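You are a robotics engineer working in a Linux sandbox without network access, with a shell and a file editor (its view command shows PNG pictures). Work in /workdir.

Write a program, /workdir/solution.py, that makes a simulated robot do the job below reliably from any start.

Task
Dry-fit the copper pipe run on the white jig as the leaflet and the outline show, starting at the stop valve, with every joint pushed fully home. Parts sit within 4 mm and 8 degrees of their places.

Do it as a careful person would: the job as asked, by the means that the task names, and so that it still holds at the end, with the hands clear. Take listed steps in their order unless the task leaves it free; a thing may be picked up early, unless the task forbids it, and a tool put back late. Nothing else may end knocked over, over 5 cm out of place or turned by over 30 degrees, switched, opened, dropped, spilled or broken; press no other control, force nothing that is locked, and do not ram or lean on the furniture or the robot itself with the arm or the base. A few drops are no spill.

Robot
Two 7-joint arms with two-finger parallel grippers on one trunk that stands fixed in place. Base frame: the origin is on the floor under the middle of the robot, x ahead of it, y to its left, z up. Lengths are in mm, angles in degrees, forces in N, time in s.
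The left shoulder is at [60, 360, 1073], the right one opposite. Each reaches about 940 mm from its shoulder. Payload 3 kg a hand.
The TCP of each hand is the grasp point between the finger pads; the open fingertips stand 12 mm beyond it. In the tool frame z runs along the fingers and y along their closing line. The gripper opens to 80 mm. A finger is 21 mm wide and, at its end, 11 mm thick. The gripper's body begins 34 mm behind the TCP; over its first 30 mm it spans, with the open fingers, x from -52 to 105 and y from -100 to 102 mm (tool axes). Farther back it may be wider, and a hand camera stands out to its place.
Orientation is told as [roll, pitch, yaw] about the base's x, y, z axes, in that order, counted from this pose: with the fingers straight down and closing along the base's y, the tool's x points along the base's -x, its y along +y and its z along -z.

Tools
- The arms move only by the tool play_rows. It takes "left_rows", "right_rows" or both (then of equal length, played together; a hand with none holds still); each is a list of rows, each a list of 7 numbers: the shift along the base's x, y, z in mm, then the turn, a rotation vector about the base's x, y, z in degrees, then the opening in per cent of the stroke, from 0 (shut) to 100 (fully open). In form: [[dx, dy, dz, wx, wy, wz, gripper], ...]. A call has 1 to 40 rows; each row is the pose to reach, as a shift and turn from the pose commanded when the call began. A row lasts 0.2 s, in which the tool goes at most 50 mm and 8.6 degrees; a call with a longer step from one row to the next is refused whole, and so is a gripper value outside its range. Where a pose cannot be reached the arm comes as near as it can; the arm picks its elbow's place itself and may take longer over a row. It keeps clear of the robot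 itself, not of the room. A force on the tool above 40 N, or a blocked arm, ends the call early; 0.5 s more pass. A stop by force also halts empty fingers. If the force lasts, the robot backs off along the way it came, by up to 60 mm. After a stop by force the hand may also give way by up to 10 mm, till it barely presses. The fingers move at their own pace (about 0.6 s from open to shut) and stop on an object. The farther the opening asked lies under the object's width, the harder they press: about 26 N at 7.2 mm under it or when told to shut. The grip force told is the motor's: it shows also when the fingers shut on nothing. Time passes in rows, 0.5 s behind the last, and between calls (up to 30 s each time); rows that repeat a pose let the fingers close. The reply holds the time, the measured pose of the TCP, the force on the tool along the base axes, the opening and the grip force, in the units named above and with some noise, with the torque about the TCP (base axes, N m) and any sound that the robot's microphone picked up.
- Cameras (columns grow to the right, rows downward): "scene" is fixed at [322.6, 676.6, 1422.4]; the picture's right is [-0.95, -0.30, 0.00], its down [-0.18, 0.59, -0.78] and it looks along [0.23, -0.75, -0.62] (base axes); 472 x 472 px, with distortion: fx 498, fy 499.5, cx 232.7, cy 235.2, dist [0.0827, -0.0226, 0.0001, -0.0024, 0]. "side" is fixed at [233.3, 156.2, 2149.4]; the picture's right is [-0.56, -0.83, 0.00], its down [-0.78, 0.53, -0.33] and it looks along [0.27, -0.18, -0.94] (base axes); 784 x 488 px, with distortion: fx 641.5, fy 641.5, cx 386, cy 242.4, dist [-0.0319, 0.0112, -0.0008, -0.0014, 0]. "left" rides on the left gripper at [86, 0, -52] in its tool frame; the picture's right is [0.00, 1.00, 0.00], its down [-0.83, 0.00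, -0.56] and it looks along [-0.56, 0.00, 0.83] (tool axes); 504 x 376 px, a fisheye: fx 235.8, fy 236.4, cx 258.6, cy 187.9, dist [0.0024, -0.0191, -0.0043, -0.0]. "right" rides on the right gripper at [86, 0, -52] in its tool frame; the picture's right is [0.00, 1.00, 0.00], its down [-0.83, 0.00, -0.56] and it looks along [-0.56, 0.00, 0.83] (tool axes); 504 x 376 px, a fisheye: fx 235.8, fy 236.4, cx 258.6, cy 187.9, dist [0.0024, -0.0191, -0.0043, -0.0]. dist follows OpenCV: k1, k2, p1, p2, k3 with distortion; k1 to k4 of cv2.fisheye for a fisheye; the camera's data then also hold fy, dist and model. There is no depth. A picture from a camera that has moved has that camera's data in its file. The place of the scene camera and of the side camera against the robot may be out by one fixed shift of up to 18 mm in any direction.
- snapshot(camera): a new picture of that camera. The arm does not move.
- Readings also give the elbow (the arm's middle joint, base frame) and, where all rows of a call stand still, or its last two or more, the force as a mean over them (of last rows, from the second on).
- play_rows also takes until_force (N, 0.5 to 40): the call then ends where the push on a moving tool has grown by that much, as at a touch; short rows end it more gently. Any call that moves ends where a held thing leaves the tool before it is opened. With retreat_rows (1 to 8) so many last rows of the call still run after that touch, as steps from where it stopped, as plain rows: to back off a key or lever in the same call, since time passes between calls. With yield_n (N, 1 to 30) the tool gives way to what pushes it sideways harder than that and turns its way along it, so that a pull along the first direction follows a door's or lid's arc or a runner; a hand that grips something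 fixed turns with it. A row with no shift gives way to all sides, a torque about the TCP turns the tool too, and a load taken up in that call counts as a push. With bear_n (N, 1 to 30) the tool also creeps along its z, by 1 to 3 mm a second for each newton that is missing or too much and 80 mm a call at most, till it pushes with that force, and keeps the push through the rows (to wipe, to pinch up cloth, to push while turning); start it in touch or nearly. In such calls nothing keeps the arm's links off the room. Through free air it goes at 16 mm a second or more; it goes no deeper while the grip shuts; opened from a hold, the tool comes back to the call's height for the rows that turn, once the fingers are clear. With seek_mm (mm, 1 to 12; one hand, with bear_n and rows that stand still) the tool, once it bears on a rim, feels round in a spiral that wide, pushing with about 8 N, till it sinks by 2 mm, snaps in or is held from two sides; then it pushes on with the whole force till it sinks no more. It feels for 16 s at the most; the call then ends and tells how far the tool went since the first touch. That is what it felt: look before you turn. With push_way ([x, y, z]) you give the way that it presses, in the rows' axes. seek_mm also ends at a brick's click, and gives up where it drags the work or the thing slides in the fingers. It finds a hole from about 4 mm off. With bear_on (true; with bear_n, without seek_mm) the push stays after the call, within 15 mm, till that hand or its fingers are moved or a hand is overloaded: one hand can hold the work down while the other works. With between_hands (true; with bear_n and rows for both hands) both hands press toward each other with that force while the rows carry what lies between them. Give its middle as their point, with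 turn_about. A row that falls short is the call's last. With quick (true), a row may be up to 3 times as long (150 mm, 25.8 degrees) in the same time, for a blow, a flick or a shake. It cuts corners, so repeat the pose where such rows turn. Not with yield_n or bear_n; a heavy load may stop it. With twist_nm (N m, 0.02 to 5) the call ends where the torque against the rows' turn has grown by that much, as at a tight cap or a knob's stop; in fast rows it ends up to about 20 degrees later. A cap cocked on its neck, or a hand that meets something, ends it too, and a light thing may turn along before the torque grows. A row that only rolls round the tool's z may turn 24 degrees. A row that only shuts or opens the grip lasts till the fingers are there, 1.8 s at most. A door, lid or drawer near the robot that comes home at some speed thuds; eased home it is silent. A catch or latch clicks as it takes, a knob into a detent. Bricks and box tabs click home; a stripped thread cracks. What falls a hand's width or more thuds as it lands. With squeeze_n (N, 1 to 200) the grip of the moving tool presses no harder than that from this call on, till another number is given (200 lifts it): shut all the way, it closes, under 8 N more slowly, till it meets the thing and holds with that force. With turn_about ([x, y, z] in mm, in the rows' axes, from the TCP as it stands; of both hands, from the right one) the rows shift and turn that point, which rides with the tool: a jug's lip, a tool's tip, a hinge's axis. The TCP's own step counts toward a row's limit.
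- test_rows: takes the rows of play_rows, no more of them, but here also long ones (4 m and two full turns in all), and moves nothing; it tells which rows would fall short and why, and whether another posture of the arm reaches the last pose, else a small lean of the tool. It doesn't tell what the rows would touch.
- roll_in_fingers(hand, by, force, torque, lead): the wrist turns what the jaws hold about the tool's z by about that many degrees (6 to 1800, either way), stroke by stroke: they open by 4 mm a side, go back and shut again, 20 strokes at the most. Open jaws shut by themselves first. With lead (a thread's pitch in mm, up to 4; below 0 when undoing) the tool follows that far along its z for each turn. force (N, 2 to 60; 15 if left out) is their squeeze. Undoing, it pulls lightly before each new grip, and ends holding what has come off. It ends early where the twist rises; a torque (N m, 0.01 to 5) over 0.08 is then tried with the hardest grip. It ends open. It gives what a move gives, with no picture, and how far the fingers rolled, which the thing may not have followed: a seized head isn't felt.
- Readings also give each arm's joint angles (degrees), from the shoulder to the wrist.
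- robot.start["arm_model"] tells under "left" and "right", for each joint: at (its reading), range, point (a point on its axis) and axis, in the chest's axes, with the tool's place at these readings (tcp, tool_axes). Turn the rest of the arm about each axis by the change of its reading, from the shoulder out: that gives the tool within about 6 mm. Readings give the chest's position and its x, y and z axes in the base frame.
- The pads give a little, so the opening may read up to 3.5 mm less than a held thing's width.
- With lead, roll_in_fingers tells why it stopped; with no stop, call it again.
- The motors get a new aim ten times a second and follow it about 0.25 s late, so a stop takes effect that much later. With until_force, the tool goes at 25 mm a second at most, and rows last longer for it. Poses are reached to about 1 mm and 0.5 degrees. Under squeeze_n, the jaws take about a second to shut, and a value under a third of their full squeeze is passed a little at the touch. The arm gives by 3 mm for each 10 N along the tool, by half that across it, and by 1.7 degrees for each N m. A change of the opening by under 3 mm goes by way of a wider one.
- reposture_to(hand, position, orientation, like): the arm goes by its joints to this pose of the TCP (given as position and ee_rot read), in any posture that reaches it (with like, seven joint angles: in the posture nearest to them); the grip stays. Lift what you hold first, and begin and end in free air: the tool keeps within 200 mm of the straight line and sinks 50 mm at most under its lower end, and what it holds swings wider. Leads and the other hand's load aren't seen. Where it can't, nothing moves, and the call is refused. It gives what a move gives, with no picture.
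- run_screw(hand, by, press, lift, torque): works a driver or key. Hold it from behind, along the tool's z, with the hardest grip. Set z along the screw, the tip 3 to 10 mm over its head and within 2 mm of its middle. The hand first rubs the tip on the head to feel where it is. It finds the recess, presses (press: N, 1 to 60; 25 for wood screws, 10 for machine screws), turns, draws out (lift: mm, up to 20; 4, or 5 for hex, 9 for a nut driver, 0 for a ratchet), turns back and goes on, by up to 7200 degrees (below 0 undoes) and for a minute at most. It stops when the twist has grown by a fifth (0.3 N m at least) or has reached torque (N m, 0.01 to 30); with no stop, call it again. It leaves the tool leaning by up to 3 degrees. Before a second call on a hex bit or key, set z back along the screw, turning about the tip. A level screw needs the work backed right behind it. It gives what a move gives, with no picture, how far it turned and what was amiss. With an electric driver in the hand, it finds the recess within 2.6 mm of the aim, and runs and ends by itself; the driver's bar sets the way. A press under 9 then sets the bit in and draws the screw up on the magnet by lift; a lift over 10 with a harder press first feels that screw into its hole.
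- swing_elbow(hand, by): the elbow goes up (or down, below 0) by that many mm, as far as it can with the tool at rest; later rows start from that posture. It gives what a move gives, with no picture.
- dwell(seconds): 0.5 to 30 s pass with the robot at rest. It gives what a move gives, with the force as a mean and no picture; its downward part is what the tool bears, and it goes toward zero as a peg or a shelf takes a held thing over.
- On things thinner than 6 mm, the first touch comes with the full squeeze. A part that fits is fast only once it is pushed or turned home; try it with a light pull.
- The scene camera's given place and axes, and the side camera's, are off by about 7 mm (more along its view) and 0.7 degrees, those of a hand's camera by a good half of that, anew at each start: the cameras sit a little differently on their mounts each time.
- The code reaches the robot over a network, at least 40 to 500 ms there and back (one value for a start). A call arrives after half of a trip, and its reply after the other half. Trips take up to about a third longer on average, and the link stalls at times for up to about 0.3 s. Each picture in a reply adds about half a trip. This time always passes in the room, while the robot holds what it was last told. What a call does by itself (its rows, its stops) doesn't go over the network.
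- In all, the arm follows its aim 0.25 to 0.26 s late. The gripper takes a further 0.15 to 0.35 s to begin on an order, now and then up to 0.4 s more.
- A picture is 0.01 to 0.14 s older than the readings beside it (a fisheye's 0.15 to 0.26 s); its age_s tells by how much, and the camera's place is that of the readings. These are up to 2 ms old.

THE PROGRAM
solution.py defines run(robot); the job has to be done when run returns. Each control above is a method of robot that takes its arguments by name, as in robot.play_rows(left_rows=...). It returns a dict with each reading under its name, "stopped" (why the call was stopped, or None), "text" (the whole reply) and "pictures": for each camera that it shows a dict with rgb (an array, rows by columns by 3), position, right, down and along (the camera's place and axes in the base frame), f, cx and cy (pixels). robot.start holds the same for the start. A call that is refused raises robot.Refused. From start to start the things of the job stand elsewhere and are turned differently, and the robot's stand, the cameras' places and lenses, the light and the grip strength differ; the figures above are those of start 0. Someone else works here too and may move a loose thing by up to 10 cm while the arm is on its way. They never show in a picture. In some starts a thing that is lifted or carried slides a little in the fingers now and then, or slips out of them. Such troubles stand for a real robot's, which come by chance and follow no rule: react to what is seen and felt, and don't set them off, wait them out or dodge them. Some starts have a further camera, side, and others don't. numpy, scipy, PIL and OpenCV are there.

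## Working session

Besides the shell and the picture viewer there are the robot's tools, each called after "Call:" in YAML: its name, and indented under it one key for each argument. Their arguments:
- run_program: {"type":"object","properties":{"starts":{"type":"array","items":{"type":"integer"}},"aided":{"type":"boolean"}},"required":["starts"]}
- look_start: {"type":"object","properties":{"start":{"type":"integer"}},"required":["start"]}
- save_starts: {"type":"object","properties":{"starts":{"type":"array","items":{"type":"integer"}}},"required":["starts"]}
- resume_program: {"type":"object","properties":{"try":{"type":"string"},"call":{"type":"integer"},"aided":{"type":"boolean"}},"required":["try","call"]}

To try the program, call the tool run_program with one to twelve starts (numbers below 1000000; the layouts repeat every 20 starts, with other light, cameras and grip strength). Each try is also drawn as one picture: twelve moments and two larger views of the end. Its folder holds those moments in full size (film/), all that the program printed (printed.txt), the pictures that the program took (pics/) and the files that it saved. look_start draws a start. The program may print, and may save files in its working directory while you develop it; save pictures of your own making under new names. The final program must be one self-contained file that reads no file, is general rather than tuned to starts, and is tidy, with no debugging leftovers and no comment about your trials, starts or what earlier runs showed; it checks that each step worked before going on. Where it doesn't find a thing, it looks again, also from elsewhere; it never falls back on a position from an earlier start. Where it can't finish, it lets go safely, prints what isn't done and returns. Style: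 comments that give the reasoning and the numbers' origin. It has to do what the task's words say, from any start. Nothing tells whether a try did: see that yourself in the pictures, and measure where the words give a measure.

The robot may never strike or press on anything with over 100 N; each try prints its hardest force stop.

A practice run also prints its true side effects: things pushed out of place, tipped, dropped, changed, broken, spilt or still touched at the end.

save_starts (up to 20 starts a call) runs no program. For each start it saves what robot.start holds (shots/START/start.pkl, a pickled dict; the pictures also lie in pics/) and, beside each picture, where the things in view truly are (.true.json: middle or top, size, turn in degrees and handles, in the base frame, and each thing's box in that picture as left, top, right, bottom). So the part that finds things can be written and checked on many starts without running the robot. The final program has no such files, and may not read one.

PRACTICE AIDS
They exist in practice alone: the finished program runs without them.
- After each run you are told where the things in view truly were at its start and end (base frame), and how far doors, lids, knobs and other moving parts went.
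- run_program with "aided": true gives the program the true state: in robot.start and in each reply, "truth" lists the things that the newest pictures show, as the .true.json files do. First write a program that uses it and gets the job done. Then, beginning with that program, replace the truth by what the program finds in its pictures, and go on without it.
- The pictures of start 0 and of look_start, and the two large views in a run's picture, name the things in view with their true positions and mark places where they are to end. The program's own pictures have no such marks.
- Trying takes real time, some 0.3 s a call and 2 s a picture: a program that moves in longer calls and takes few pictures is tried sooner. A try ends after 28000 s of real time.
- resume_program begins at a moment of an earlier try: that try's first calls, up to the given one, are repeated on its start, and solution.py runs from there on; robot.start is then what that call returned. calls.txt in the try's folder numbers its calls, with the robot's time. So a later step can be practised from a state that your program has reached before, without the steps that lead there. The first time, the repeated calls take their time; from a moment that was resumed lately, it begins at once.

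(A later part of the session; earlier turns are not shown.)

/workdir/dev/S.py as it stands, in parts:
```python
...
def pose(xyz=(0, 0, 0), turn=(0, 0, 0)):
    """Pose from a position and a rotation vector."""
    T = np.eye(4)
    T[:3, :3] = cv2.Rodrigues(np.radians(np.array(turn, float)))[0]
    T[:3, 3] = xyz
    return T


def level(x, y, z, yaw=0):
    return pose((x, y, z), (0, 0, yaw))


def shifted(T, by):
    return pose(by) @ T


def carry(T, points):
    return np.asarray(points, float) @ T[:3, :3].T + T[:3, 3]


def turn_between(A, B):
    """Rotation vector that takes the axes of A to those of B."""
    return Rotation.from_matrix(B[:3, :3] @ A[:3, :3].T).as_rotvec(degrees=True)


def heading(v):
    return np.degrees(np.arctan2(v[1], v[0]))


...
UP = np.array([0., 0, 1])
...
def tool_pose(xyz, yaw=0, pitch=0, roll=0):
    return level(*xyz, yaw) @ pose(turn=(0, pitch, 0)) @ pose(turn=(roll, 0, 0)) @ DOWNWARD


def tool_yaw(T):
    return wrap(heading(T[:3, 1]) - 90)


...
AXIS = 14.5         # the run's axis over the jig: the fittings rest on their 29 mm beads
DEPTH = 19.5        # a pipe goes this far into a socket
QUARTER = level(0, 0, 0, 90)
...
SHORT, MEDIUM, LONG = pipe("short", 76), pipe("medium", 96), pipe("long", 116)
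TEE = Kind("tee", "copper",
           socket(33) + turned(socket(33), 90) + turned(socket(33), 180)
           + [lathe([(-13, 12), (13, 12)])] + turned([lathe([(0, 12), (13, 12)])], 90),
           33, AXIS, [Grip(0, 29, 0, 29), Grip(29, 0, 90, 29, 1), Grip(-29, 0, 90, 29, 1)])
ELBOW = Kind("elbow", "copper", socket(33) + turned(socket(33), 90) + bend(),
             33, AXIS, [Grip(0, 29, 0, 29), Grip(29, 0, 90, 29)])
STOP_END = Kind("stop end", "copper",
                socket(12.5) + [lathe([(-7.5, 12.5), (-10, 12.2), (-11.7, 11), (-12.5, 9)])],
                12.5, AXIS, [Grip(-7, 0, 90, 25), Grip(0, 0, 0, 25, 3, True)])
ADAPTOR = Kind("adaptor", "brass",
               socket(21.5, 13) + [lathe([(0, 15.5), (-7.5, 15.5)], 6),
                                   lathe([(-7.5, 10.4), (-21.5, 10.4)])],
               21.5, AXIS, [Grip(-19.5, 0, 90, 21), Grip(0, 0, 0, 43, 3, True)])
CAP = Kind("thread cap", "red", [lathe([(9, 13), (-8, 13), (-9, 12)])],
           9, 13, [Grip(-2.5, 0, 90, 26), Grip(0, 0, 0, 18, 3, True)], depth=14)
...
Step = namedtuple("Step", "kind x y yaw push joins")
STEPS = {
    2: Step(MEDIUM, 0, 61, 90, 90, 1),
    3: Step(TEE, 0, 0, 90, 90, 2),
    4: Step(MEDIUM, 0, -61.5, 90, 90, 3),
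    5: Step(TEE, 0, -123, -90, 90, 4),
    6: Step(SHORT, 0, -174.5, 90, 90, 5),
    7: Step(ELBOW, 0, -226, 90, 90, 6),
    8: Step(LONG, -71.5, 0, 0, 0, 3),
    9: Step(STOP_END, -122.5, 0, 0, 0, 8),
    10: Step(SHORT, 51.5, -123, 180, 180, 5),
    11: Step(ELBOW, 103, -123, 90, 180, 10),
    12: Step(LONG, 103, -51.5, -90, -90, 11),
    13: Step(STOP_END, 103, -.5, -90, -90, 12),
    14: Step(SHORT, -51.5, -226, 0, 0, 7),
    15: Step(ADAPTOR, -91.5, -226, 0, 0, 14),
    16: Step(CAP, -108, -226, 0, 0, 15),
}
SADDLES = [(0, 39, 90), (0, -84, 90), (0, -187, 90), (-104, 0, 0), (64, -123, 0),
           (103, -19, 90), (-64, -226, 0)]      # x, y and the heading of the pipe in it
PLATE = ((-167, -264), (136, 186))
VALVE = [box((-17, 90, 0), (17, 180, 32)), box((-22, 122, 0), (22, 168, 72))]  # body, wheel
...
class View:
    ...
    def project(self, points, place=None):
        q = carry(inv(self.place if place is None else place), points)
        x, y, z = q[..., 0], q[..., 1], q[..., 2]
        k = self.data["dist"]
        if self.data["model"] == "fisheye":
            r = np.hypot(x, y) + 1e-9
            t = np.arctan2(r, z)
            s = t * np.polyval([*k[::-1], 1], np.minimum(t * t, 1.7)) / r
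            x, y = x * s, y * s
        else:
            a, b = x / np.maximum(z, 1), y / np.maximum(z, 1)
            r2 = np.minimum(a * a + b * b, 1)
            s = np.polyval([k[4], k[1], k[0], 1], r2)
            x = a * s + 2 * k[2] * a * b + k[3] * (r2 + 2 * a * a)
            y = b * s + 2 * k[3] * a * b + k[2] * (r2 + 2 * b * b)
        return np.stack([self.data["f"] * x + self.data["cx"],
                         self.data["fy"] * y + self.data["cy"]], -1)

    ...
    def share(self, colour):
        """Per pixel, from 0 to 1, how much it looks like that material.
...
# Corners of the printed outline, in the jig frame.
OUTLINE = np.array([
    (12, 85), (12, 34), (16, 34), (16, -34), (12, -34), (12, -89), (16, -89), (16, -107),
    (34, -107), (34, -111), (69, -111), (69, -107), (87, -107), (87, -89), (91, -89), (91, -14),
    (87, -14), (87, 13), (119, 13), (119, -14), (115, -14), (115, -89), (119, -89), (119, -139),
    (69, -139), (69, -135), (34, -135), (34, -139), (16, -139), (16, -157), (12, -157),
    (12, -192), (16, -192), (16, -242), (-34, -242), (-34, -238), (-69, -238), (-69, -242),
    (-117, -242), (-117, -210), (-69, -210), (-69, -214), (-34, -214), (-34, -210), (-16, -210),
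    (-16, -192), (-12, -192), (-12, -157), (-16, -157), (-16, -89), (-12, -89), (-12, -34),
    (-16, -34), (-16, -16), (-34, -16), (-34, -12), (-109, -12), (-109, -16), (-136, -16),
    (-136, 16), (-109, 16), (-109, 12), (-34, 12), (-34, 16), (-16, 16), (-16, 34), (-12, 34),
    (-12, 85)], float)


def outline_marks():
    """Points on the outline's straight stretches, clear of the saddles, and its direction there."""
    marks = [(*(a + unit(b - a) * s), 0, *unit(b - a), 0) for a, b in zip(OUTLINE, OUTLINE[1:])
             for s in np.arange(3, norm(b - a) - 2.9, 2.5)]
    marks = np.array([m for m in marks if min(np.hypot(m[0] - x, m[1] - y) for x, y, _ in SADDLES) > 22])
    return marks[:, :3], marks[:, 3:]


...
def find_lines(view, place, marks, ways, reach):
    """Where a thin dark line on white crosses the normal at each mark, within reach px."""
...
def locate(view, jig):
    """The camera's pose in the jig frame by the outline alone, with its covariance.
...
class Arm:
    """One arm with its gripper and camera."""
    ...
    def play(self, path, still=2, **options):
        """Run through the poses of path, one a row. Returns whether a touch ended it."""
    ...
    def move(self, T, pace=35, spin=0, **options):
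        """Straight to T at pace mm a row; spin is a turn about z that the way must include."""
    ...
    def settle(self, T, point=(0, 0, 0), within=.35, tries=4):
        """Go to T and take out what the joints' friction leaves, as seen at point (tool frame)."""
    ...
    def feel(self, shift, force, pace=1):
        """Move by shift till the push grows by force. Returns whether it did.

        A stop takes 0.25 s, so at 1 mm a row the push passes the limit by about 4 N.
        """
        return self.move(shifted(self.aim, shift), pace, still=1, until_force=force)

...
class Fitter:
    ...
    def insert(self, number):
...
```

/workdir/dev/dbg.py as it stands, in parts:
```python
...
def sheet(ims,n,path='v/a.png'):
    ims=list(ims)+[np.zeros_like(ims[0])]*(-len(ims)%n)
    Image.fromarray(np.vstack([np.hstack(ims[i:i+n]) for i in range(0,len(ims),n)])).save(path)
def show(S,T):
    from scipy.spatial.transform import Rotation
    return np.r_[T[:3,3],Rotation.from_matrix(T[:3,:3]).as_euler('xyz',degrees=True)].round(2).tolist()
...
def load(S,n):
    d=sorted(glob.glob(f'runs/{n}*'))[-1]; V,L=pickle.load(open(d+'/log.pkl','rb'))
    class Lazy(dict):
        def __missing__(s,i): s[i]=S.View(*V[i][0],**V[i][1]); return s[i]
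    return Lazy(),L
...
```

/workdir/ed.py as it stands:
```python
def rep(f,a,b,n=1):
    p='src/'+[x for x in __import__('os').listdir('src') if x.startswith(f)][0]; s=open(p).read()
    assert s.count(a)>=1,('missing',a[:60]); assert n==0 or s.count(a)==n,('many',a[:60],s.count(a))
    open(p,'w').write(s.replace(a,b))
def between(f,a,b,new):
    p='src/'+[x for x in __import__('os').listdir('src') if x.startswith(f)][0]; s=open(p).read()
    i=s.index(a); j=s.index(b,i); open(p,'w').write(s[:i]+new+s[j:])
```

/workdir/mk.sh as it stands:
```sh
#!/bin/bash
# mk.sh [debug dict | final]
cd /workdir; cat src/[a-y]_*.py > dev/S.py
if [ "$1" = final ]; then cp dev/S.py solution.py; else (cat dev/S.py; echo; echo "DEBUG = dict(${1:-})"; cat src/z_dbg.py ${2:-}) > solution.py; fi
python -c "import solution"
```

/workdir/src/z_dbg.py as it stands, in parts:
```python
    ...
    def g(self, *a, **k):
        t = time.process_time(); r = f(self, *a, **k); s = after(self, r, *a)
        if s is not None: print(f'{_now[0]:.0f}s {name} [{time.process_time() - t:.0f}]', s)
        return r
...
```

View /workdir/v/a.png

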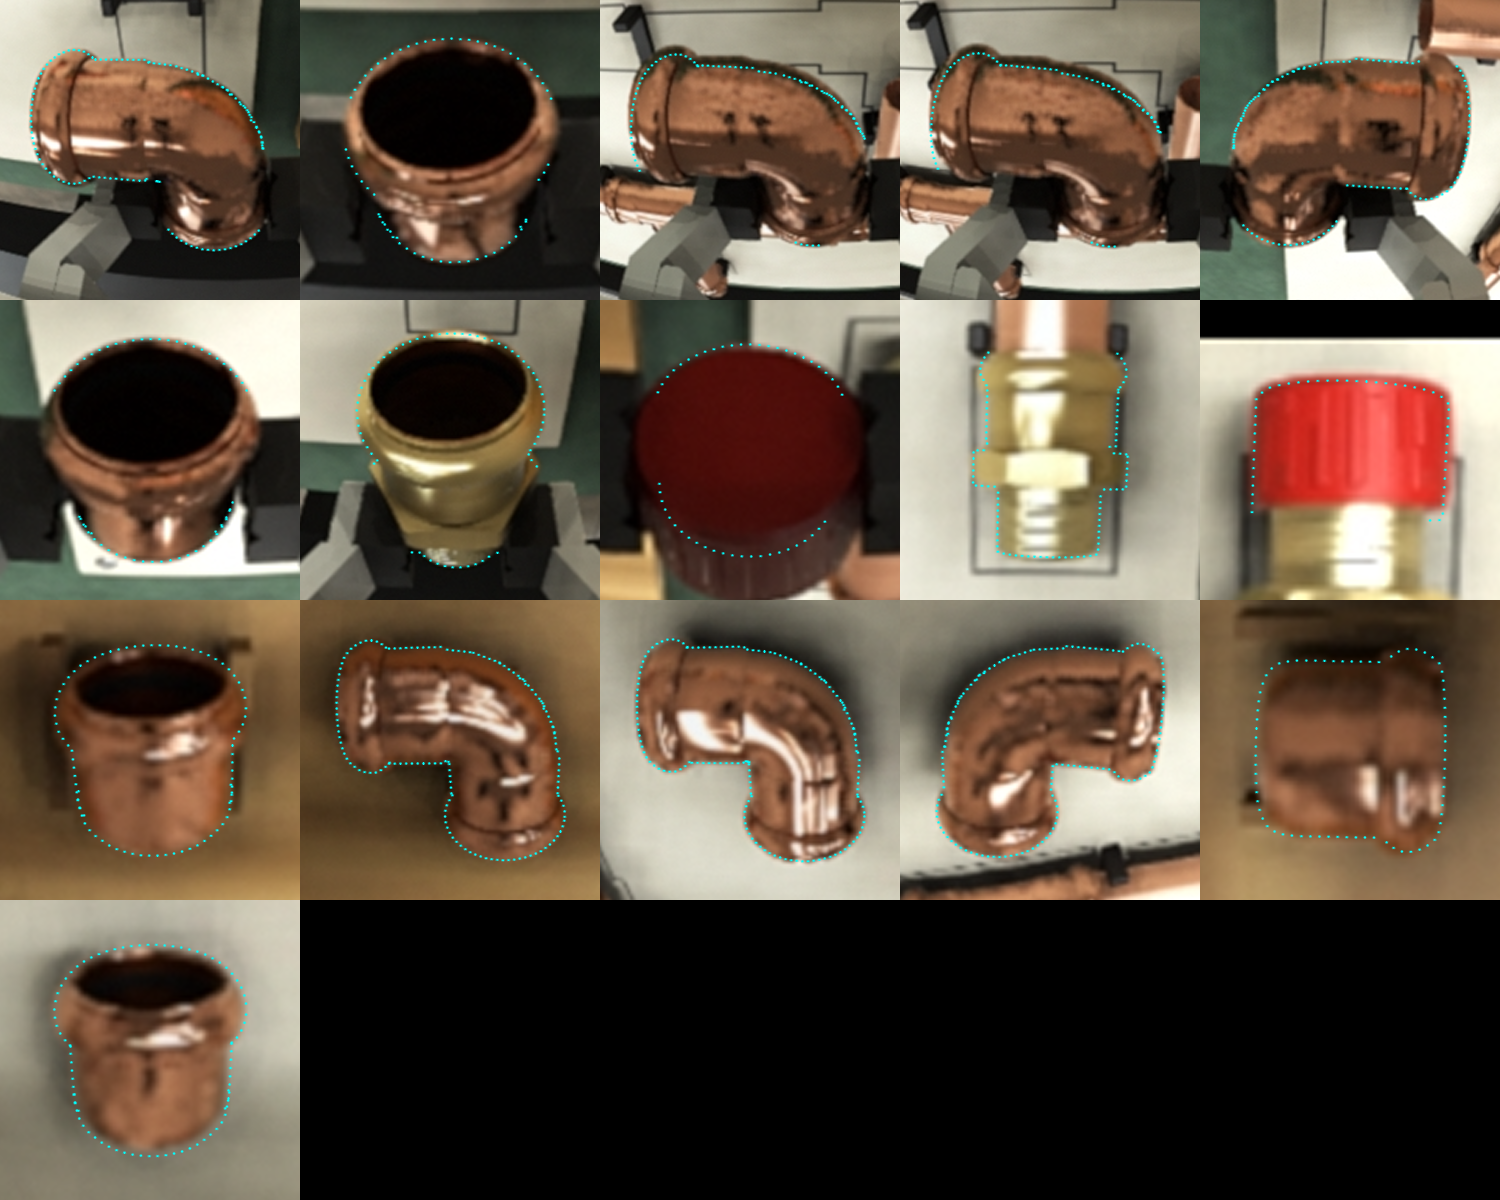

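```bash
cd /workdir; cat > dev/cal4.py <<'E'
import sys;sys.path.insert(0,'dev')
import S,time; from dbg import *
np.set_printoptions(precision=2,suppress=True,linewidth=200)
V,L=load(S,sys.argv[1]); jig=L[0]['r'][0]; done=set(); print(show(S,jig))
for i,e in enumerate(L[1:],1):
    if e['who'] in sys.argv[2:] and e['views'][0] not in done:
        j=e['views'][0]; done.add(j); v=V[j]; f=S.locate(v,jig)
        if not f: print(i,e['who'],e['kind'],'none'); continue
        A,B=v.place,jig@f[0]; t=e['T'][:3,3]
        print(i,e['who'][:4],e['kind'][:6],'yaw',round(S.heading(v.place[:3,0])-90),'apparent-true',S.carry(A@S.inv(B),t)-t,S.turn_between(B,A))
E
python dev/cal4.py 014 inspect check_hold | head -44
```

```text
[512.49, 111.66, 751.76, 0.0, 0.0, -0.03]
4 chec medium yaw 90 apparent-true [ 0.29 -0.45  0.  ] [-0.22 -0.13 -0.15]
8 insp medium yaw -240 apparent-true [ 0.53 -2.14 -0.63] [ 1.22  0.46 -0.14]
14 chec tee yaw -180 apparent-true [-0.24 -0.75 -0.25] [-0.22 -0.37  0.16]
18 insp tee yaw -180 apparent-true [ 0.9  -0.8  -0.14] [ 0.08 -0.02 -0.02]
24 chec medium yaw -270 apparent-true [ 0.02 -0.45  0.55] [ 0.21 -0.14  0.02]
28 insp medium yaw -270 apparent-true [ 0.14 -0.64 -0.37] [ 0.12 -0.07 -0.03]
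34 chec tee yaw 1 apparent-true [-0.11  0.05  0.52] [ 0.16  0.19 -0.06]
38 insp tee yaw 1 apparent-true [-0.61  0.07 -0.22] [ 0.1   0.03 -0.04]
44 chec short  yaw -269 apparent-true [-0.26  0.46  0.23] [ 0.11 -0.27 -0.08]
48 insp short  yaw -269 apparent-true [ 0.05 -0.18 -0.13] [ 0.09 -0.15 -0.02]
54 check_hold elbow none
58 insp elbow yaw -180 apparent-true [ 0.87  0.35 -1.35] [ 0.43  0.07 -0.05]
64 check_hold long pipe none
68 insp long p yaw 0 apparent-true [ 0.33 -1.26  1.03] [ 0.37  0.26 -0.02]
81 insp long p yaw 0 apparent-true [ 0.06 -1.02  1.12] [0.44 0.24 0.  ]
94 insp long p yaw 0 apparent-true [ 0.35 -0.97  1.16] [ 0.37  0.24 -0.01]
107 inspect long pipe none
120 inspect long pipe none
133 insp long p yaw 0 apparent-true [ 0.38 -1.12  1.06] [0.33 0.36 0.03]
146 check_hold stop end none
150 inspect stop end none
156 check_hold short pipe none
160 inspect short pipe none
166 chec elbow yaw -180 apparent-true [-0.28 -0.91  0.14] [ 0.17 -0.01 -0.03]
170 inspect short pipe none
175 check_hold elbow none
179 inspect short pipe none
184 check_hold elbow none
188 insp elbow yaw -269 apparent-true [ 1.17 -1.3  -2.44] [1.14 4.93 0.17]
194 check_hold long pipe none
198 insp long p yaw -239 apparent-true [-0.93 -1.65  6.5 ] [ 2.18 -0.27  0.13]
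201 insp long p yaw -239 apparent-true [-0.85 -1.79  6.32] [ 2.37 -0.11  0.1 ]
222 check_hold stop end none
226 inspect stop end none
229 inspect stop end none
237 check_hold short pipe none
241 inspect elbow none
247 check_hold short pipe none
251 inspect short pipe none
254 inspect short pipe none
267 check_hold adaptor none
271 inspect adaptor none
294 check_hold thread cap none
```

```bash
cd /workdir; cat > dev/cal5.py <<'E'
import sys;sys.path.insert(0,'dev')
import S,time; from dbg import *
from scipy.optimize import least_squares
np.set_printoptions(precision=2,suppress=True,linewidth=200)
V,L=load(S,sys.argv[1]); c=L[0]; jig,mounts=c['r']; marks,ways=S.outline_marks()
for arm in (0,1):
  data=[]
  for k,rep,seen,cov in c['shots']:
    if k!=arm: continue
    v=[V[i] for i in range(24) if np.allclose(V[i].reported,rep)][0]
    ok,uv,n=S.find_lines(v,seen,marks,ways,1.5); data.append((v,rep,seen,ok,uv,n))
  seg=np.array([np.argmin([np.linalg.norm(m[:2]-a)+np.linalg.norm(m[:2]-b)-np.linalg.norm(a-b) for a,b in zip(S.OUTLINE,S.OUTLINE[1:])]) for m in marks]); nrm=abs(ways[:,[1,0,2]]); ns=len(S.OUTLINE)
  for model,intr,per in ((0,0,.15),(1,0,.15),(1,1,.15),(1,1,5)):
    sig=np.r_[30,30,30,5,4,4,4,.5,.5,.5,np.array([3,3,3,3,.02])*intr,np.full(ns,model),np.tile([1,1,1,.33,.33,.33],len(data))*per]; fr=sig>0
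    def res(y,split=False):
        x=np.zeros(len(sig)); x[fr]=y; out=[]; i=x[10:15]
        for j,(v,rep,seen,ok,uv,n) in enumerate(data):
            p=x[15+ns+6*j:][:6]
            q=v.project(S.carry(jig@S.level(*x[:4]),(marks+nrm*x[15:][seg][:,None])[ok]),rep@mounts[arm]@S.pose(x[4:7],x[7:10])@S.pose(p[:3],p[3:]))
            d=(q-(v.data['cx'],v.data['cy']))/236; q=q+d*i[:2]+i[2:4]+d*236*i[4]*(d**2).sum(1)[:,None]
            out.append(((q-uv)*n).sum(1))
        return (out,x) if split else np.r_[np.concatenate(out),.3*y/sig[fr]]
    o=least_squares(res,np.zeros(fr.sum()),loss='cauchy',f_scale=.4,max_nfev=10); r,x=res(o.x,True)
    print(arm,'model',model,'intr',intr,'per',per,'cost',round(o.cost,1),'djig',x[:4],'dm',x[4:10],'intr',x[10:14],round(x[14],4))
E
python dev/cal5.py 014_start4;python dev/cal5.py 014_start0
```

```text
0 model 0 intr 0 per 0.15 cost 45.4 djig [ 0.31 -0.23  0.21 -0.01] dm [-0.13  0.24 -0.28 -0.01  0.03  0.02] intr [0. 0. 0. 0.] 0.0
0 model 1 intr 0 per 0.15 cost 17.0 djig [ 0.19 -0.22  0.07  0.01] dm [-0.24  0.08  0.87 -0.02  0.02 -0.02] intr [0. 0. 0. 0.] 0.0
0 model 1 intr 1 per 0.15 cost 64.4 djig [0.05 0.01 0.01 0.05] dm [-0.01  0.02  0.01 -0.01 -0.   -0.05] intr [ 0.01  0.01  0.   -0.01] 0.0012
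0 model 1 intr 1 per 5 cost 63.4 djig [0.05 0.01 0.01 0.05] dm [-0.01  0.02  0.01 -0.01 -0.   -0.05] intr [ 0.01  0.01  0.   -0.01] 0.0012
1 model 0 intr 0 per 0.15 cost 49.0 djig [-0.4  -0.2  -0.24  0.01] dm [ 0.08 -0.23 -0.09 -0.01 -0.05 -0.02] intr [0. 0. 0. 0.] 0.0
1 model 1 intr 0 per 0.15 cost 28.6 djig [-0.09 -0.12 -0.03 -0.06] dm [ 0.07 -0.18 -0.06 -0.04 -0.03  0.03] intr [0. 0. 0. 0.] 0.0
1 model 1 intr 1 per 0.15 cost 29.8 djig [-0.09 -0.1  -0.02 -0.06] dm [ 0.07 -0.14 -0.03 -0.03 -0.02  0.03] intr [ 0.02 -0.08  0.03 -0.01] -0.0003
1 model 1 intr 1 per 5 cost 28.7 djig [-0.08 -0.11 -0.02 -0.05] dm [ 0.07 -0.13 -0.03 -0.03 -0.01  0.03] intr [ 0.02 -0.08  0.02 -0.01] -0.0004
0 model 0 intr 0 per 0.15 cost 48.4 djig [ 0.02 -0.1   0.03 -0.07] dm [-0.   -0.06 -0.09  0.01 -0.02  0.06] intr [0. 0. 0. 0.] 0.0
0 model 1 intr 0 per 0.15 cost 20.5 djig [-0.13 -0.47  1.26 -0.06] dm [-0.13  0.37 -0.24 -0.02 -0.01  0.06] intr [0. 0. 0. 0.] 0.0
0 model 1 intr 1 per 0.15 cost 19.5 djig [-0.19 -0.44  1.44 -0.04] dm [-0.12  0.18 -1.06  0.08  0.05  0.03] intr [ 0.78  0.7   0.22 -0.52] -0.0027
0 model 1 intr 1 per 5 cost 21.0 djig [-0.   -0.11  0.15 -0.02] dm [-0.05 -0.1   0.03 -0.01  0.02  0.  ] intr [ 0.05 -0.01  0.05 -0.1 ] -0.0014
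1 model 0 intr 0 per 0.15 cost 43.0 djig [-0.23  0.21 -0.43  0.11] dm [ 0.08 -0.05  0.37 -0.    0.03 -0.1 ] intr [0. 0. 0. 0.] 0.0
1 model 1 intr 0 per 0.15 cost 15.8 djig [ 0.14  0.22  0.11 -0.04] dm [ 0.14 -0.06  0.11 -0.05  0.01  0.03] intr [0. 0. 0. 0.] 0.0
1 model 1 intr 1 per 0.15 cost 14.2 djig [ 0.1   0.27  0.26 -0.05] dm [ 0.27 -0.09  0.26 -0.08  0.09  0.05] intr [0.44 0.44 0.38 0.01] -0.0009
1 model 1 intr 1 per 5 cost 12.5 djig [ 0.2   0.4  -0.35 -0.03] dm [ 0.13 -0.39 -0.38 -0.06  0.05  0.01] intr [1.24 1.26 0.28 0.1 ] -0.0029
```

```bash
cd /workdir; cat > dev/cal6.py <<'E'
import sys;sys.path.insert(0,'dev')
import S,time,pickle; from dbg import *
np.set_printoptions(precision=2,suppress=True,linewidth=200)
marks,ways=S.outline_marks(); O=S.OUTLINE
seg=np.array([np.argmin([np.linalg.norm(m[:2]-a)+np.linalg.norm(m[:2]-b)-np.linalg.norm(a-b) for a,b in zip(O,O[1:])]) for m in marks]); nrm=np.round(abs(ways[:,[1,0,2]])); ns=len(O)-1
runs=sys.argv[1:]; data=[]; base=[]
for r,n in enumerate(runs):
    V,L=load(S,n); c=L[0]; base.append(c['r'])
    for k,rep,seen,cov in c['shots']:
        v=[V[i] for i in range(24) if np.allclose(V[i].reported,rep)][0]
        data.append((r,k,v,rep,*S.find_lines(v,seen,marks,ways,1.5)))
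def solve(model,intr,per=(.15,.05)):
    R=26; sig=np.r_[np.full(ns,model),np.tile(np.r_[30,30,30,5,np.tile(np.r_[4,4,4,.5,.5,.5,np.array([3,3,3,3,.02])*intr],2)],len(runs)),np.tile(np.repeat(per,3),len(data))]+1e-7
    x=np.zeros(len(sig))
    for it in range(7):
        H=np.diag(sig**-2.); g=x/sig**2; cost=0; allr=[]
        for j,(r,k,v,rep,ok,uv,n) in enumerate(data):
            b=ns+R*r; idx=np.r_[b:b+4,b+4+11*k:b+15+11*k,ns+R*len(runs)+6*j+np.arange(6)]
            def f(y,d=0):
                q=v.project(S.carry(base[r][0]@S.level(*y[:4]),(marks+nrm*(x[seg]+d)[:,None])[ok]),rep@base[r][1][k]@S.pose(y[4:7],y[7:10])@S.pose(y[15:18],y[18:]))
                e=(q-(v.data['cx'],v.data['cy']))/236; q=q+e*y[10:12]+y[12:14]+e*236*y[14]*(e**2).sum(1)[:,None]
                return ((q-uv)*n).sum(1)
            y=x[idx]; r0=f(y); J=np.array([(f(y+d)-r0)/1e-3 for d in 1e-3*np.eye(21)]).T
            Js=np.zeros((len(r0),ns)); Js[np.arange(len(r0)),seg[ok]]=(f(y,1e-3)-r0)/1e-3
            J=np.c_[Js,J]; idx=np.r_[:ns,idx]; w=1/(1+(r0/(.25 if it>1 else 1))**2)/.2**2
            H[np.ix_(idx,idx)]+=J.T@(J*w[:,None]); g[idx]+=J.T@(w*r0); allr.append(r0)
        x-=np.linalg.solve(H,g)
    a=np.concatenate(allr); print('model',model,'intr',intr,'mad',(np.median(abs(a))*1.48).round(3),'per',x[ns+R*len(runs):].reshape(-1,6).std(0))
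    for r in range(len(runs)):
        y=x[ns+R*r:][:R]; print('  ',show(S,base[r][0]@S.level(*y[:4])),y[4:10],y[15:21],*((y[10:14],round(y[14],4),y[21:25],round(y[25],4)) if intr else ()))
    return x[:ns],np.sqrt(np.diag(np.linalg.inv(H)))[:ns]
solve(0,0); d,s=solve(.5,0); solve(.5,1)
for i in range(ns):
    ax=0 if O[i][0]==O[i+1][0] else 1
    print('xy'[ax]+f'{O[i][ax]:.1f}>{O[i][ax]+d[i]:.2f}'+('' if s[i]<.2 else '?'),end='  ')
pickle.dump((d,s),open('dev/outl.pkl','wb'))
E
python dev/cal6.py 013 014_start4 014_start0
```

```text
model 0 intr 0 mad 0.202 per [0.21 0.21 0.22 0.08 0.09 0.03]
   [512.41, 111.48, 751.54, 0.0, 0.0, -0.02] [-0.06 -0.07  0.01  0.02 -0.02 -0.01] [ 0.15 -0.03 -0.13 -0.01 -0.05 -0.02]
   [512.41, 111.52, 751.69, 0.0, 0.0, -0.02] [-0.07 -0.02  0.01  0.01 -0.01 -0.01] [ 0.19 -0.04 -0.13 -0.02 -0.05 -0.03]
   [662.4, 161.15, 751.25, 0.0, 0.0, 0.02] [ 0.07 -0.02  0.03 -0.   -0.    0.03] [ 0.06 -0.02  0.    0.   -0.01  0.03]
model 0.5 intr 0 mad 0.081 per [0.18 0.17 0.14 0.06 0.05 0.03]
   [512.4, 111.37, 751.71, 0.0, 0.0, -0.02] [-0.15 -0.12  0.85 -0.   -0.   -0.  ] [ 0.06 -0.08  0.73 -0.06 -0.01 -0.03]
   [512.38, 111.42, 751.84, 0.0, 0.0, -0.02] [-0.18 -0.08  0.87 -0.01  0.01 -0.01] [ 0.06 -0.1   0.76 -0.07 -0.01 -0.02]
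   [662.26, 161.1, 751.64, 0.0, 0.0, 0.05] [ 0.03  0.11  0.67 -0.01  0.02 -0.  ] [-0.08  0.02  0.67 -0.04  0.02 -0.  ]
model 0.5 intr 1 mad 0.077 per [0.19 0.17 0.15 0.06 0.04 0.03]
   [512.31, 111.4, 751.94, 0.0, 0.0, -0.03] [-0.14 -0.24 -0.01 -0.01  0.04  0.  ] [ 0.05 -0.16 -0.22 -0.11  0.11 -0.02] [ 1.06  1.04  0.17 -0.13] -0.0028 [1.1  1.1  0.46 0.06] -0.0025
   [512.28, 111.44, 752.04, 0.0, 0.0, -0.02] [-0.16 -0.19  0.16 -0.01  0.05 -0.  ] [ 0.06 -0.19 -0.07 -0.11  0.09 -0.02] [ 0.92  0.89  0.18 -0.14] -0.0025 [1.   0.99 0.36 0.01] -0.0024
   [662.17, 161.12, 751.82, 0.0, 0.0, 0.05] [ 0.04 -0.02 -0.19  0.    0.08  0.  ] [-0.05 -0.    0.07 -0.07  0.14  0.  ] [ 1.09  1.04  0.26 -0.25] -0.0029 [0.74 0.72 0.49 0.02] -0.0016
x12.0>11.74  y34.0>34.00?  x16.0>15.78  y-34.0>-34.00?  x12.0>11.77  y-89.0>-89.00?  x16.0>15.77  y-107.0>-107.06  x34.0>34.00?  y-111.0>-111.06  x69.0>69.00?  y-107.0>-107.07  x87.0>86.99  y-89.0>-89.00?  x91.0>90.99  y-14.0>-14.00?  x87.0>86.97  y13.0>12.43  x119.0>118.54  y-14.0>-14.00?  x115.0>114.62  y-89.0>-89.00?  x119.0>118.56  y-139.0>-138.80  x69.0>69.00?  y-135.0>-134.87  x34.0>34.00?  y-139.0>-138.78  x16.0>15.79  y-157.0>-157.00?  x12.0>11.77  y-192.0>-192.00?  x16.0>15.75  y-242.0>-241.34  x-34.0>-34.00?  y-238.0>-237.26  x-69.0>-69.00?  y-242.0>-241.28  x-117.0>-116.32  y-210.0>-209.72  x-69.0>-69.00?  y-214.0>-213.77  x-34.0>-34.00?  y-210.0>-209.76  x-16.0>-15.78  y-192.0>-192.00?  x-12.0>-11.80  y-157.0>-157.00?  x-16.0>-15.78  y-89.0>-89.00?  x-12.0>-11.79  y-34.0>-34.00?  x-16.0>-15.75  y-16.0>-16.15  x-34.0>-34.00?  y-12.0>-12.07  x-109.0>-109.00?  y-16.0>-16.17  x-136.0>-135.19  y16.0>15.41  x-109.0>-109.00?  y12.0>11.38  x-34.0>-34.00?  y16.0>15.46  x-16.0>-15.75  y34.0>34.00?  x-12.0>-11.82  
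```

```bash
cd /workdir; python - <<'E'
from ed import *
rep('c','''            t = np.arctan2(r, z)
''','''            t = np.arctan2(r * 1.0042, z)   # calibration finds the lenses 0.42 % longer than told
''')
between('d','OUTLINE = np.array([','def outline_marks','''OUTLINE = np.array([
    (11.8, 85), (11.8, 34), (15.8, 34), (15.8, -34), (11.8, -34), (11.8, -89), (15.8, -89),
    (15.8, -106.8), (34, -106.8), (34, -110.8), (69, -110.8), (69, -106.8), (86.8, -106.8),
    (86.8, -89), (90.8, -89), (90.8, -14), (86.8, -14), (86.8, 12.7), (118.4, 12.7), (118.4, -14),
    (114.4, -14), (114.4, -89), (118.4, -89), (118.4, -138.4), (69, -138.4), (69, -134.4),
    (34, -134.4), (34, -138.4), (15.8, -138.4), (15.8, -157), (11.8, -157), (11.8, -192),
    (15.8, -192), (15.8, -241), (-34, -241), (-34, -237), (-69, -237), (-69, -241), (-116.3, -241),
    (-116.3, -209.4), (-69, -209.4), (-69, -213.4), (-34, -213.4), (-34, -209.4), (-15.8, -209.4),
    (-15.8, -192), (-11.8, -192), (-11.8, -157), (-15.8, -157), (-15.8, -89), (-11.8, -89),
    (-11.8, -34), (-15.8, -34), (-15.8, -15.8), (-34, -15.8), (-34, -11.8), (-109, -11.8),
    (-109, -15.8), (-135.3, -15.8), (-135.3, 15.8), (-109, 15.8), (-109, 11.8), (-34, 11.8),
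    (-34, 15.8), (-15.8, 15.8), (-15.8, 34), (-11.8, 34), (-11.8, 85)])


''')
between('b','STEPS = {','PLATE =','''STEPS = {
    2: Step(MEDIUM, 0, 61.3, 90, 90, 1),
    3: Step(TEE, 0, 0, 90, 90, 2),
    4: Step(MEDIUM, 0, -61.3, 90, 90, 3),
    5: Step(TEE, 0, -122.6, -90, 90, 4),
    6: Step(SHORT, 0, -173.9, 90, 90, 5),
    7: Step(ELBOW, 0, -225.2, 90, 90, 6),
    8: Step(LONG, -71.3, 0, 0, 0, 3),
    9: Step(STOP_END, -122.1, 0, 0, 0, 8),
    10: Step(SHORT, 51.3, -122.6, 180, 180, 5),
    11: Step(ELBOW, 102.6, -122.6, 90, 180, 10),
    12: Step(LONG, 102.6, -51.3, -90, -90, 11),
    13: Step(STOP_END, 102.6, -.5, -90, -90, 12),
    14: Step(SHORT, -51.3, -225.2, 0, 0, 7),
    15: Step(ADAPTOR, -91.1, -225.2, 0, 0, 14),
    16: Step(CAP, -107.6, -225.2, 0, 0, 15),
}
SADDLES = [(0, 39, 90), (0, -84, 90), (0, -187, 90), (-104, 0, 0), (64, -122.6, 0),
           (102.6, -19, 90), (-64, -225.2, 0)]      # x, y and the heading of the pipe in it
''')
rep('b','DEPTH = 19.5 ','DEPTH = 19.7 ')
E
./mk.sh; sed -i 's/\*S.find_lines(v,seen,marks,ways,1.5)/*S.find_lines(v,S.locate(v,c["r"][0])[0] if 0 else S.shifted(seen,(0,.35,0)),marks,ways,2)/' dev/cal6.py; python dev/cal6.py 013 014_start4 014_start0
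```

```text
model 0 intr 0 mad 0.094 per [0.18 0.18 0.17 0.07 0.05 0.03]
   [512.19, 111.05, 751.89, 0.0, 0.0, -0.03] [-0.13 -0.2  -0.12 -0.01  0.    0.  ] [ 0.07 -0.23 -0.25 -0.08 -0.02 -0.02]
   [512.18, 111.1, 752.02, 0.0, 0.0, -0.03] [-0.15 -0.18 -0.09 -0.02  0.01 -0.  ] [ 0.08 -0.23 -0.21 -0.1  -0.01 -0.02]
   [662.06, 160.79, 751.91, 0.0, 0.0, 0.04] [ 0.02  0.01 -0.43 -0.03  0.03 -0.  ] [-0.06 -0.08 -0.38 -0.06  0.02 -0.  ]
model 0.5 intr 0 mad 0.077 per [0.19 0.17 0.15 0.06 0.04 0.03]
   [512.35, 111.02, 751.97, 0.0, 0.0, -0.03] [-0.15 -0.22  0.05 -0.04  0.   -0.  ] [ 0.05 -0.22 -0.08 -0.11 -0.01 -0.02]
   [512.33, 111.07, 752.08, 0.0, 0.0, -0.02] [-0.18 -0.19  0.09 -0.05  0.01 -0.01] [ 0.06 -0.24 -0.03 -0.13  0.   -0.02]
   [662.2, 160.75, 751.9, 0.0, 0.0, 0.05] [ 0.02  0.01 -0.16 -0.06  0.02 -0.01] [-0.09 -0.07 -0.13 -0.09  0.02 -0.01]
model 0.5 intr 1 mad 0.077 per [0.19 0.17 0.15 0.06 0.04 0.03]
   [512.34, 111.03, 751.96, 0.0, 0.0, -0.03] [-0.14 -0.24 -0.01 -0.02  0.04  0.01] [ 0.05 -0.18 -0.19 -0.12  0.11 -0.01] [ 0.15  0.14  0.16 -0.09] -0.0003 [0.16 0.15 0.44 0.07] -0.0
   [512.31, 111.07, 752.06, 0.0, 0.0, -0.02] [-0.17 -0.2   0.15 -0.02  0.05  0.  ] [ 0.06 -0.21 -0.02 -0.12  0.08 -0.02] [ 0.03  0.    0.17 -0.11] -0.0001 [0.05 0.04 0.32 0.01] 0.0001
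   [662.18, 160.76, 751.82, 0.0, 0.0, 0.05] [ 0.04 -0.03 -0.2  -0.01  0.08 -0.  ] [-0.05 -0.01  0.1  -0.08  0.14 -0.  ] [ 0.22  0.16  0.23 -0.21] -0.0005 [-0.17 -0.19  0.49  0.06] 0.0008
x11.8>11.71  y34.0>34.00?  x15.8>15.74  y-34.0>-34.00?  x11.8>11.74  y-89.0>-89.00?  x15.8>15.73  y-106.8>-106.70  x34.0>34.00?  y-110.8>-110.70  x69.0>69.00?  y-106.8>-106.71  x86.8>86.86  y-89.0>-89.00?  x90.8>90.85  y-14.0>-14.00?  x86.8>86.84  y12.7>12.64  x118.4>118.34  y-14.0>-14.00?  x114.4>114.44  y-89.0>-89.00?  x118.4>118.38  y-138.4>-138.39  x69.0>69.00?  y-134.4>-134.48  x34.0>34.00?  y-138.4>-138.39  x15.8>15.74  y-157.0>-157.00?  x11.8>11.73  y-192.0>-192.00?  x15.8>15.72  y-241.0>-240.85  x-34.0>-34.00?  y-237.0>-236.78  x-69.0>-69.00?  y-241.0>-240.81  x-116.3>-116.22  y-209.4>-209.28  x-69.0>-69.00?  y-213.4>-213.33  x-34.0>-34.00?  y-209.4>-209.31  x-15.8>-15.78  y-192.0>-192.00?  x-11.8>-11.80  y-157.0>-157.00?  x-15.8>-15.78  y-89.0>-89.00?  x-11.8>-11.79  y-34.0>-34.00?  x-15.8>-15.75  y-15.8>-15.90  x-34.0>-34.00?  y-11.8>-11.81  x-109.0>-109.00?  y-15.8>-15.91  x-135.3>-135.08  y15.8>15.64  x-109.0>-109.00?  y11.8>11.61  x-34.0>-34.00?  y15.8>15.68  x-15.8>-15.75  y34.0>34.00?  x-11.8>-11.82  
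```

```bash
cd /workdir; cp solution.py /tmp/keep.py; cat dev/S.py > solution.py; cat >> solution.py <<'E'


def run(robot):
    np.set_printoptions(precision=2,suppress=True,linewidth=200)
    L=Arm(robot,'left'); L.move(tool_pose((380,560,1032)))
    arm=Arm(robot,'right'); rng=np.random.default_rng(0)
    for xyz,yaw,push,nose in (((512,-40,830),90,90,(-87,0,3.4)),((430,-114,830),0,0,(-67,0,3.4)),((660,60,830),150,90,(29,33,3.4)),((700,-20,830),-90,-90,(-107,0,3.4))):
        T=tool_pose(xyz,yaw); arm.move(T,spin=yaw-tool_yaw(arm.aim)); way=level(0,0,0,push)[:3,0]; side=np.cross(UP,way); B=np.array([way,side,UP])
        def err(G): return B@(carry(arm.tool,nose)-carry(G,nose))
        for name,loop in (('settle',None),('straight5',[(-5,0,0)]),('straight10',[(-10,0,0)]),('diag',[(-8,0,4),(-4,0,0)]),('diag2',[(-8,3,4),(-4,0,0)]),('shake',[(-6,3,3),(-5,-2,-2),(-4,1,1),(-3,0,0)])):
            out=[]
            arm.move(shifted(T,rng.normal(0,12,3)*(1,1,0)+25*UP),still=0)
            off=np.zeros(3); rot=np.zeros(3)
            for k in range(4):
                G=shifted(T,(side*rng.uniform(-1,1)+UP*rng.uniform(-1,1)) if k==3 else (0,0,0))
                if loop is None: arm.settle(G,nose,.3,2)
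                else:
                    A=shifted(G,-off)
                    arm.play([shifted(A,np.array(p)@B) for p in loop[:1]]*2+[shifted(A,np.array(p)@B) for p in loop[1:]]+[shifted(A,-way*d) for d in (2,1,0)],still=1)
                    off=off+err(G)@B
                out.append(err(G)[1:])
                if k>=2:
                    arm.feel(way*3,8); out.append(err(G)[1:])
            print(yaw,name,*out[:3],'on',out[3],'| new',out[4],'on',out[5],turn_between(G,arm.tool))
E
```

```text
(no output)
```

Call:
run_program:
  starts: [4]
  aided: true

```text
start 4: the program ran to its end; ended at 345 s after 215 calls; force stops 0; side effects: none; picture: runs/015_start4/film.png
truly, at the start (base frame, mm): medium copper pipe middle [602.0, -353.0, 765.0], turned -93.0 degrees; beaded copper tee middle [497.0, -231.0, 769.0], turned -93.0 degrees; medium copper pipe middle [609.0, -203.0, 765.0], turned -93.0 degrees; beaded copper tee middle [414.0, -227.0, 769.0], turned -93.0 degrees; short copper pipe middle [596.0, -503.0, 765.0], turned -93.0 degrees; beaded copper elbow middle [492.0, -330.0, 769.0], turned -93.0 degrees; long copper pipe middle [598.0, -453.0, 765.0], turned -93.0 degrees; copper stop end middle [487.0, -414.0, 769.0], turned -93.0 degrees; short copper pipe middle [607.0, -253.0, 765.0], turned -93.0 degrees; beaded copper elbow middle [409.0, -326.0, 769.0], turned -93.0 degrees; long copper pipe middle [604.0, -303.0, 765.0], turned -93.0 degrees; copper stop end middle [484.0, -480.0, 769.0], turned -93.0 degrees; short copper pipe middle [600.0, -403.0, 765.0], turned -93.0 degrees; brass tap adaptor middle [413.0, -411.0, 768.0], turned -93.0 degrees; thread cap middle [404.0, -477.0, 767.0], turned -93.0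 degrees; copper kit board middle [514.0, -349.0, 750.0], turned -93.0 degrees
truly, at the end (base frame, mm): medium copper pipe middle [602.0, -353.0, 765.0], turned -93.0 degrees; beaded copper tee middle [497.0, -231.0, 769.0], turned -93.0 degrees; medium copper pipe middle [609.0, -203.0, 765.0], turned -93.0 degrees; beaded copper tee middle [414.0, -227.0, 769.0], turned -93.0 degrees; short copper pipe middle [596.0, -503.0, 765.0], turned -93.0 degrees; beaded copper elbow middle [492.0, -330.0, 769.0], turned -93.0 degrees; long copper pipe middle [598.0, -453.0, 765.0], turned -93.0 degrees; copper stop end middle [487.0, -414.0, 769.0], turned -93.0 degrees; short copper pipe middle [607.0, -253.0, 765.0], turned -93.0 degrees; beaded copper elbow middle [409.0, -326.0, 769.0], turned -93.0 degrees; long copper pipe middle [604.0, -303.0, 765.0], turned -93.0 degrees; copper stop end middle [484.0, -480.0, 769.0], turned -93.0 degrees; short copper pipe middle [600.0, -403.0, 765.0], turned -93.0 degrees; brass tap adaptor middle [413.0, -411.0, 768.0], turned -93.0 degrees; thread cap middle [404.0, -477.0, 767.0], turned -93.0 degrees; pipe run leaflet middle [826.0, -140.0, 873.0], turned -92.0 degrees
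0.15 -0.65] [-0.35  0.55] [0.05 0.25] on [ 0.05 -0.05] | new [-0.15 -0.3 ] on [ 0.35 -0.4 ] [-0.1  0.  -0.1]
90 diag2 [-0.05  0.05] [ 0.05 -0.15] [-0.05  0.05] on [ 0.15 -0.25] | new [-0.25  0.42] on [0.25 0.42] [-0.1  0.  -0.1]
90 shake [-0.25  0.65] [-0.25 -0.45] [0.55 0.45] on [ 0.35 -0.55] | new [-0.02  0.15] on [ 0.08 -1.15] [-0.1  0.  -0.1]
0 settle [ 0.32 -0.32] [0.52 0.68] [ 0.22 -0.42] on [-0.09 -0.52] | new [ 0.27 -0.07] on [ 0.27 -0.37] [-0.1  0.1  0.1]
0 straight5 [-0.19  0.18] [0.11 0.28] [-0.19 -0.32] on [ 0.01 -0.12] | new [-0.16  0.47] on [0.04 0.27] [-0.1  0.1  0.1]
0 straight10 [-0.69  0.18] [ 0.31 -0.42] [ 0.31 -0.22] on [ 0.41 -0.52] | new [0.14 0.2 ] on [-0.16  1.3 ] [-0.   0.1  0.1]
0 diag [-0.09 -0.02] [-0.19  0.48] [ 0.21 -0.52] on [ 0.32 -0.32] | new [-0.15  0.12] on [ 0.14 -0.08] [-0.1  0.1  0.1]
0 diag2 [-0.09  0.18] [ 0.01 -0.12] [-0.19 -0.22] on [ 0.02 -0.32] | new [0.09 0.11] on [0.1  0.31] [-0.   0.1  0.1]
0 shake [-0.09 -0.02] [-0.19  0.18] [ 0.21 -0.32] on [ 0.81 -0.02] | new [0.45 0.28] on [0.36 0.28] [-0.   0.1  0.1]
150 settle [-0.44  0.37] [0.24 0.44] [-0.28 -0.06] on [ 0.72 -0.26] | new [-0.84 -0.65] on [-0.64 -0.4 ] [0.  0.  0.1]
150 straight5 [0.12 0.4 ] [0.02 0.4 ] [ 0.02 -0.8 ] on [ 0.02 -1.  ] | new [0.39 0.49] on [-0.11 -0.11] [0.  0.  0.1]
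150 straight10 [-0.08  0.2 ] [0.02 0.2 ] [ 0.32 -0.1 ] on [0.12 0.  ] | new [0.42 0.2 ] on [ 0.02 -0.3 ] [0.  0.  0.1]
150 diag [ 0.92 -0.2 ] [-0.48 -0.1 ] [-0.08  0.8 ] on [0.32 0.44] | new [-0.07 -0.32] on [-0.17 -0.32] [0.  0.  0.1]
150 diag2 [0.32 0.1 ] [-0.78  0.2 ] [ 1.12 -0.4 ] on [ 0.92 -0.6 ] | new [-0.55  0.37] on [-0.15  0.27] [0.  0.  0.1]
150 shake [0.52 0.4 ] [0.32 0.1 ] [ 0.12 -0.1 ] on [-0.38 -0.5 ] | new [-0.51 -0.26] on [-0.01 -0.16] [0.  0.  0.1]
-90 settle [0.21 0.59] [0.11 0.59] [0.01 0.19] on [-0.19  0.69] | new [-0.41  0.32] on [0.49 0.42] [-0.1  0.  -0.1]
-90 straight5 [0.01 0.29] [-0.39  0.19] [-0.39  0.79] on [-0.09 -0.41] | new [ 0.23 -0.66] on [ 0.14 -0.46] [-0.1 -0.1 -0.1]
-90 straight10 [-0.89  0.69] [-0.49 -0.81] [1.11 0.49] on [0.61 0.69] | new [-0.63 -0.15] on [-0.43  0.55] [-0.1  0.  -0.1]
-90 diag [-0.49  0.19] [0.31 0.19] [-0.09 -0.01] on [-0.29  0.09] | new [-0.17  0.72] on [-0.07 -0.08] [-0.1  0.  -0.1]
-90 diag2 [-0.89  0.29] [ 0.31 -0.31] [0.61 0.29] on [0.11 0.69] | new [-0.42 -0.23] on [-0.82 -0.23] [-0.1  0.  -0.1]
-90 shake [-0.19  0.19] [0.01 0.29] [ 0.31 -0.41] on [ 0.21 -0.21] | new [-0.67 -0.35] on [-0.57 -0.15] [-0.1  0.  -0.1]
```

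```bash
cd /workdir; cat runs/015*/printed.txt | sed 's/  */ /g;s/\[ /[/g'; python - <<'E'
import sys;sys.path.insert(0,'dev')
import S; from dbg import *
V,L=load(S,'014_start0'); n=len(L[0]['shots']); ims=[]
V2,L2=pickle.load(open('runs/014_start0/log.pkl','rb')); print(n,len(V2))
for i in (4+n,5+n):
    v=V[i]; ims+=[v.data['rgb'],np.uint8(255*np.dstack([v.share('wood'),v.share('felt'),v.share('paper')]))]
sheet(ims,2)
E
```

```text
90 settle [0.15 -0.15] [-0.15 -0.05] [-0.15 -0.05] on [-0.65 -0.25] | new [-0.08 -0.48] on [0.12 -0.48] [-0.1 0. -0.1]
90 straight5 [-0.55 -0.55] [0.25 0.55] [0.45 -0.25] on [-0.15 -0.35] | new [-0.64 0.18] on [-0.64 -0.12] [-0.1 0. -0.1]
90 straight10 [-0.05 0.25] [0.05 -0.95] [-0.25 0.75] on [-0.15 -0.35] | new [-0.12 -0.21] on [0.18 -0.41] [-0.1 0. -0.1]
90 diag [0.15 -0.65] [-0.35 0.55] [0.05 0.25] on [0.05 -0.05] | new [-0.15 -0.3 ] on [0.35 -0.4 ] [-0.1 0. -0.1]
90 diag2 [-0.05 0.05] [0.05 -0.15] [-0.05 0.05] on [0.15 -0.25] | new [-0.25 0.42] on [0.25 0.42] [-0.1 0. -0.1]
90 shake [-0.25 0.65] [-0.25 -0.45] [0.55 0.45] on [0.35 -0.55] | new [-0.02 0.15] on [0.08 -1.15] [-0.1 0. -0.1]
0 settle [0.32 -0.32] [0.52 0.68] [0.22 -0.42] on [-0.09 -0.52] | new [0.27 -0.07] on [0.27 -0.37] [-0.1 0.1 0.1]
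0 straight5 [-0.19 0.18] [0.11 0.28] [-0.19 -0.32] on [0.01 -0.12] | new [-0.16 0.47] on [0.04 0.27] [-0.1 0.1 0.1]
0 straight10 [-0.69 0.18] [0.31 -0.42] [0.31 -0.22] on [0.41 -0.52] | new [0.14 0.2 ] on [-0.16 1.3 ] [-0. 0.1 0.1]
0 diag [-0.09 -0.02] [-0.19 0.48] [0.21 -0.52] on [0.32 -0.32] | new [-0.15 0.12] on [0.14 -0.08] [-0.1 0.1 0.1]
0 diag2 [-0.09 0.18] [0.01 -0.12] [-0.19 -0.22] on [0.02 -0.32] | new [0.09 0.11] on [0.1 0.31] [-0. 0.1 0.1]
0 shake [-0.09 -0.02] [-0.19 0.18] [0.21 -0.32] on [0.81 -0.02] | new [0.45 0.28] on [0.36 0.28] [-0. 0.1 0.1]
150 settle [-0.44 0.37] [0.24 0.44] [-0.28 -0.06] on [0.72 -0.26] | new [-0.84 -0.65] on [-0.64 -0.4 ] [0. 0. 0.1]
150 straight5 [0.12 0.4 ] [0.02 0.4 ] [0.02 -0.8 ] on [0.02 -1. ] | new [0.39 0.49] on [-0.11 -0.11] [0. 0. 0.1]
150 straight10 [-0.08 0.2 ] [0.02 0.2 ] [0.32 -0.1 ] on [0.12 0. ] | new [0.42 0.2 ] on [0.02 -0.3 ] [0. 0. 0.1]
150 diag [0.92 -0.2 ] [-0.48 -0.1 ] [-0.08 0.8 ] on [0.32 0.44] | new [-0.07 -0.32] on [-0.17 -0.32] [0. 0. 0.1]
150 diag2 [0.32 0.1 ] [-0.78 0.2 ] [1.12 -0.4 ] on [0.92 -0.6 ] | new [-0.55 0.37] on [-0.15 0.27] [0. 0. 0.1]
150 shake [0.52 0.4 ] [0.32 0.1 ] [0.12 -0.1 ] on [-0.38 -0.5 ] | new [-0.51 -0.26] on [-0.01 -0.16] [0. 0. 0.1]
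-90 settle [0.21 0.59] [0.11 0.59] [0.01 0.19] on [-0.19 0.69] | new [-0.41 0.32] on [0.49 0.42] [-0.1 0. -0.1]
-90 straight5 [0.01 0.29] [-0.39 0.19] [-0.39 0.79] on [-0.09 -0.41] | new [0.23 -0.66] on [0.14 -0.46] [-0.1 -0.1 -0.1]
-90 straight10 [-0.89 0.69] [-0.49 -0.81] [1.11 0.49] on [0.61 0.69] | new [-0.63 -0.15] on [-0.43 0.55] [-0.1 0. -0.1]
-90 diag [-0.49 0.19] [0.31 0.19] [-0.09 -0.01] on [-0.29 0.09] | new [-0.17 0.72] on [-0.07 -0.08] [-0.1 0. -0.1]
-90 diag2 [-0.89 0.29] [0.31 -0.31] [0.61 0.29] on [0.11 0.69] | new [-0.42 -0.23] on [-0.82 -0.23] [-0.1 0. -0.1]
-90 shake [-0.19 0.19] [0.01 0.29] [0.31 -0.41] on [0.21 -0.21] | new [-0.67 -0.35] on [-0.57 -0.15] [-0.1 0. -0.1]
18 29
```

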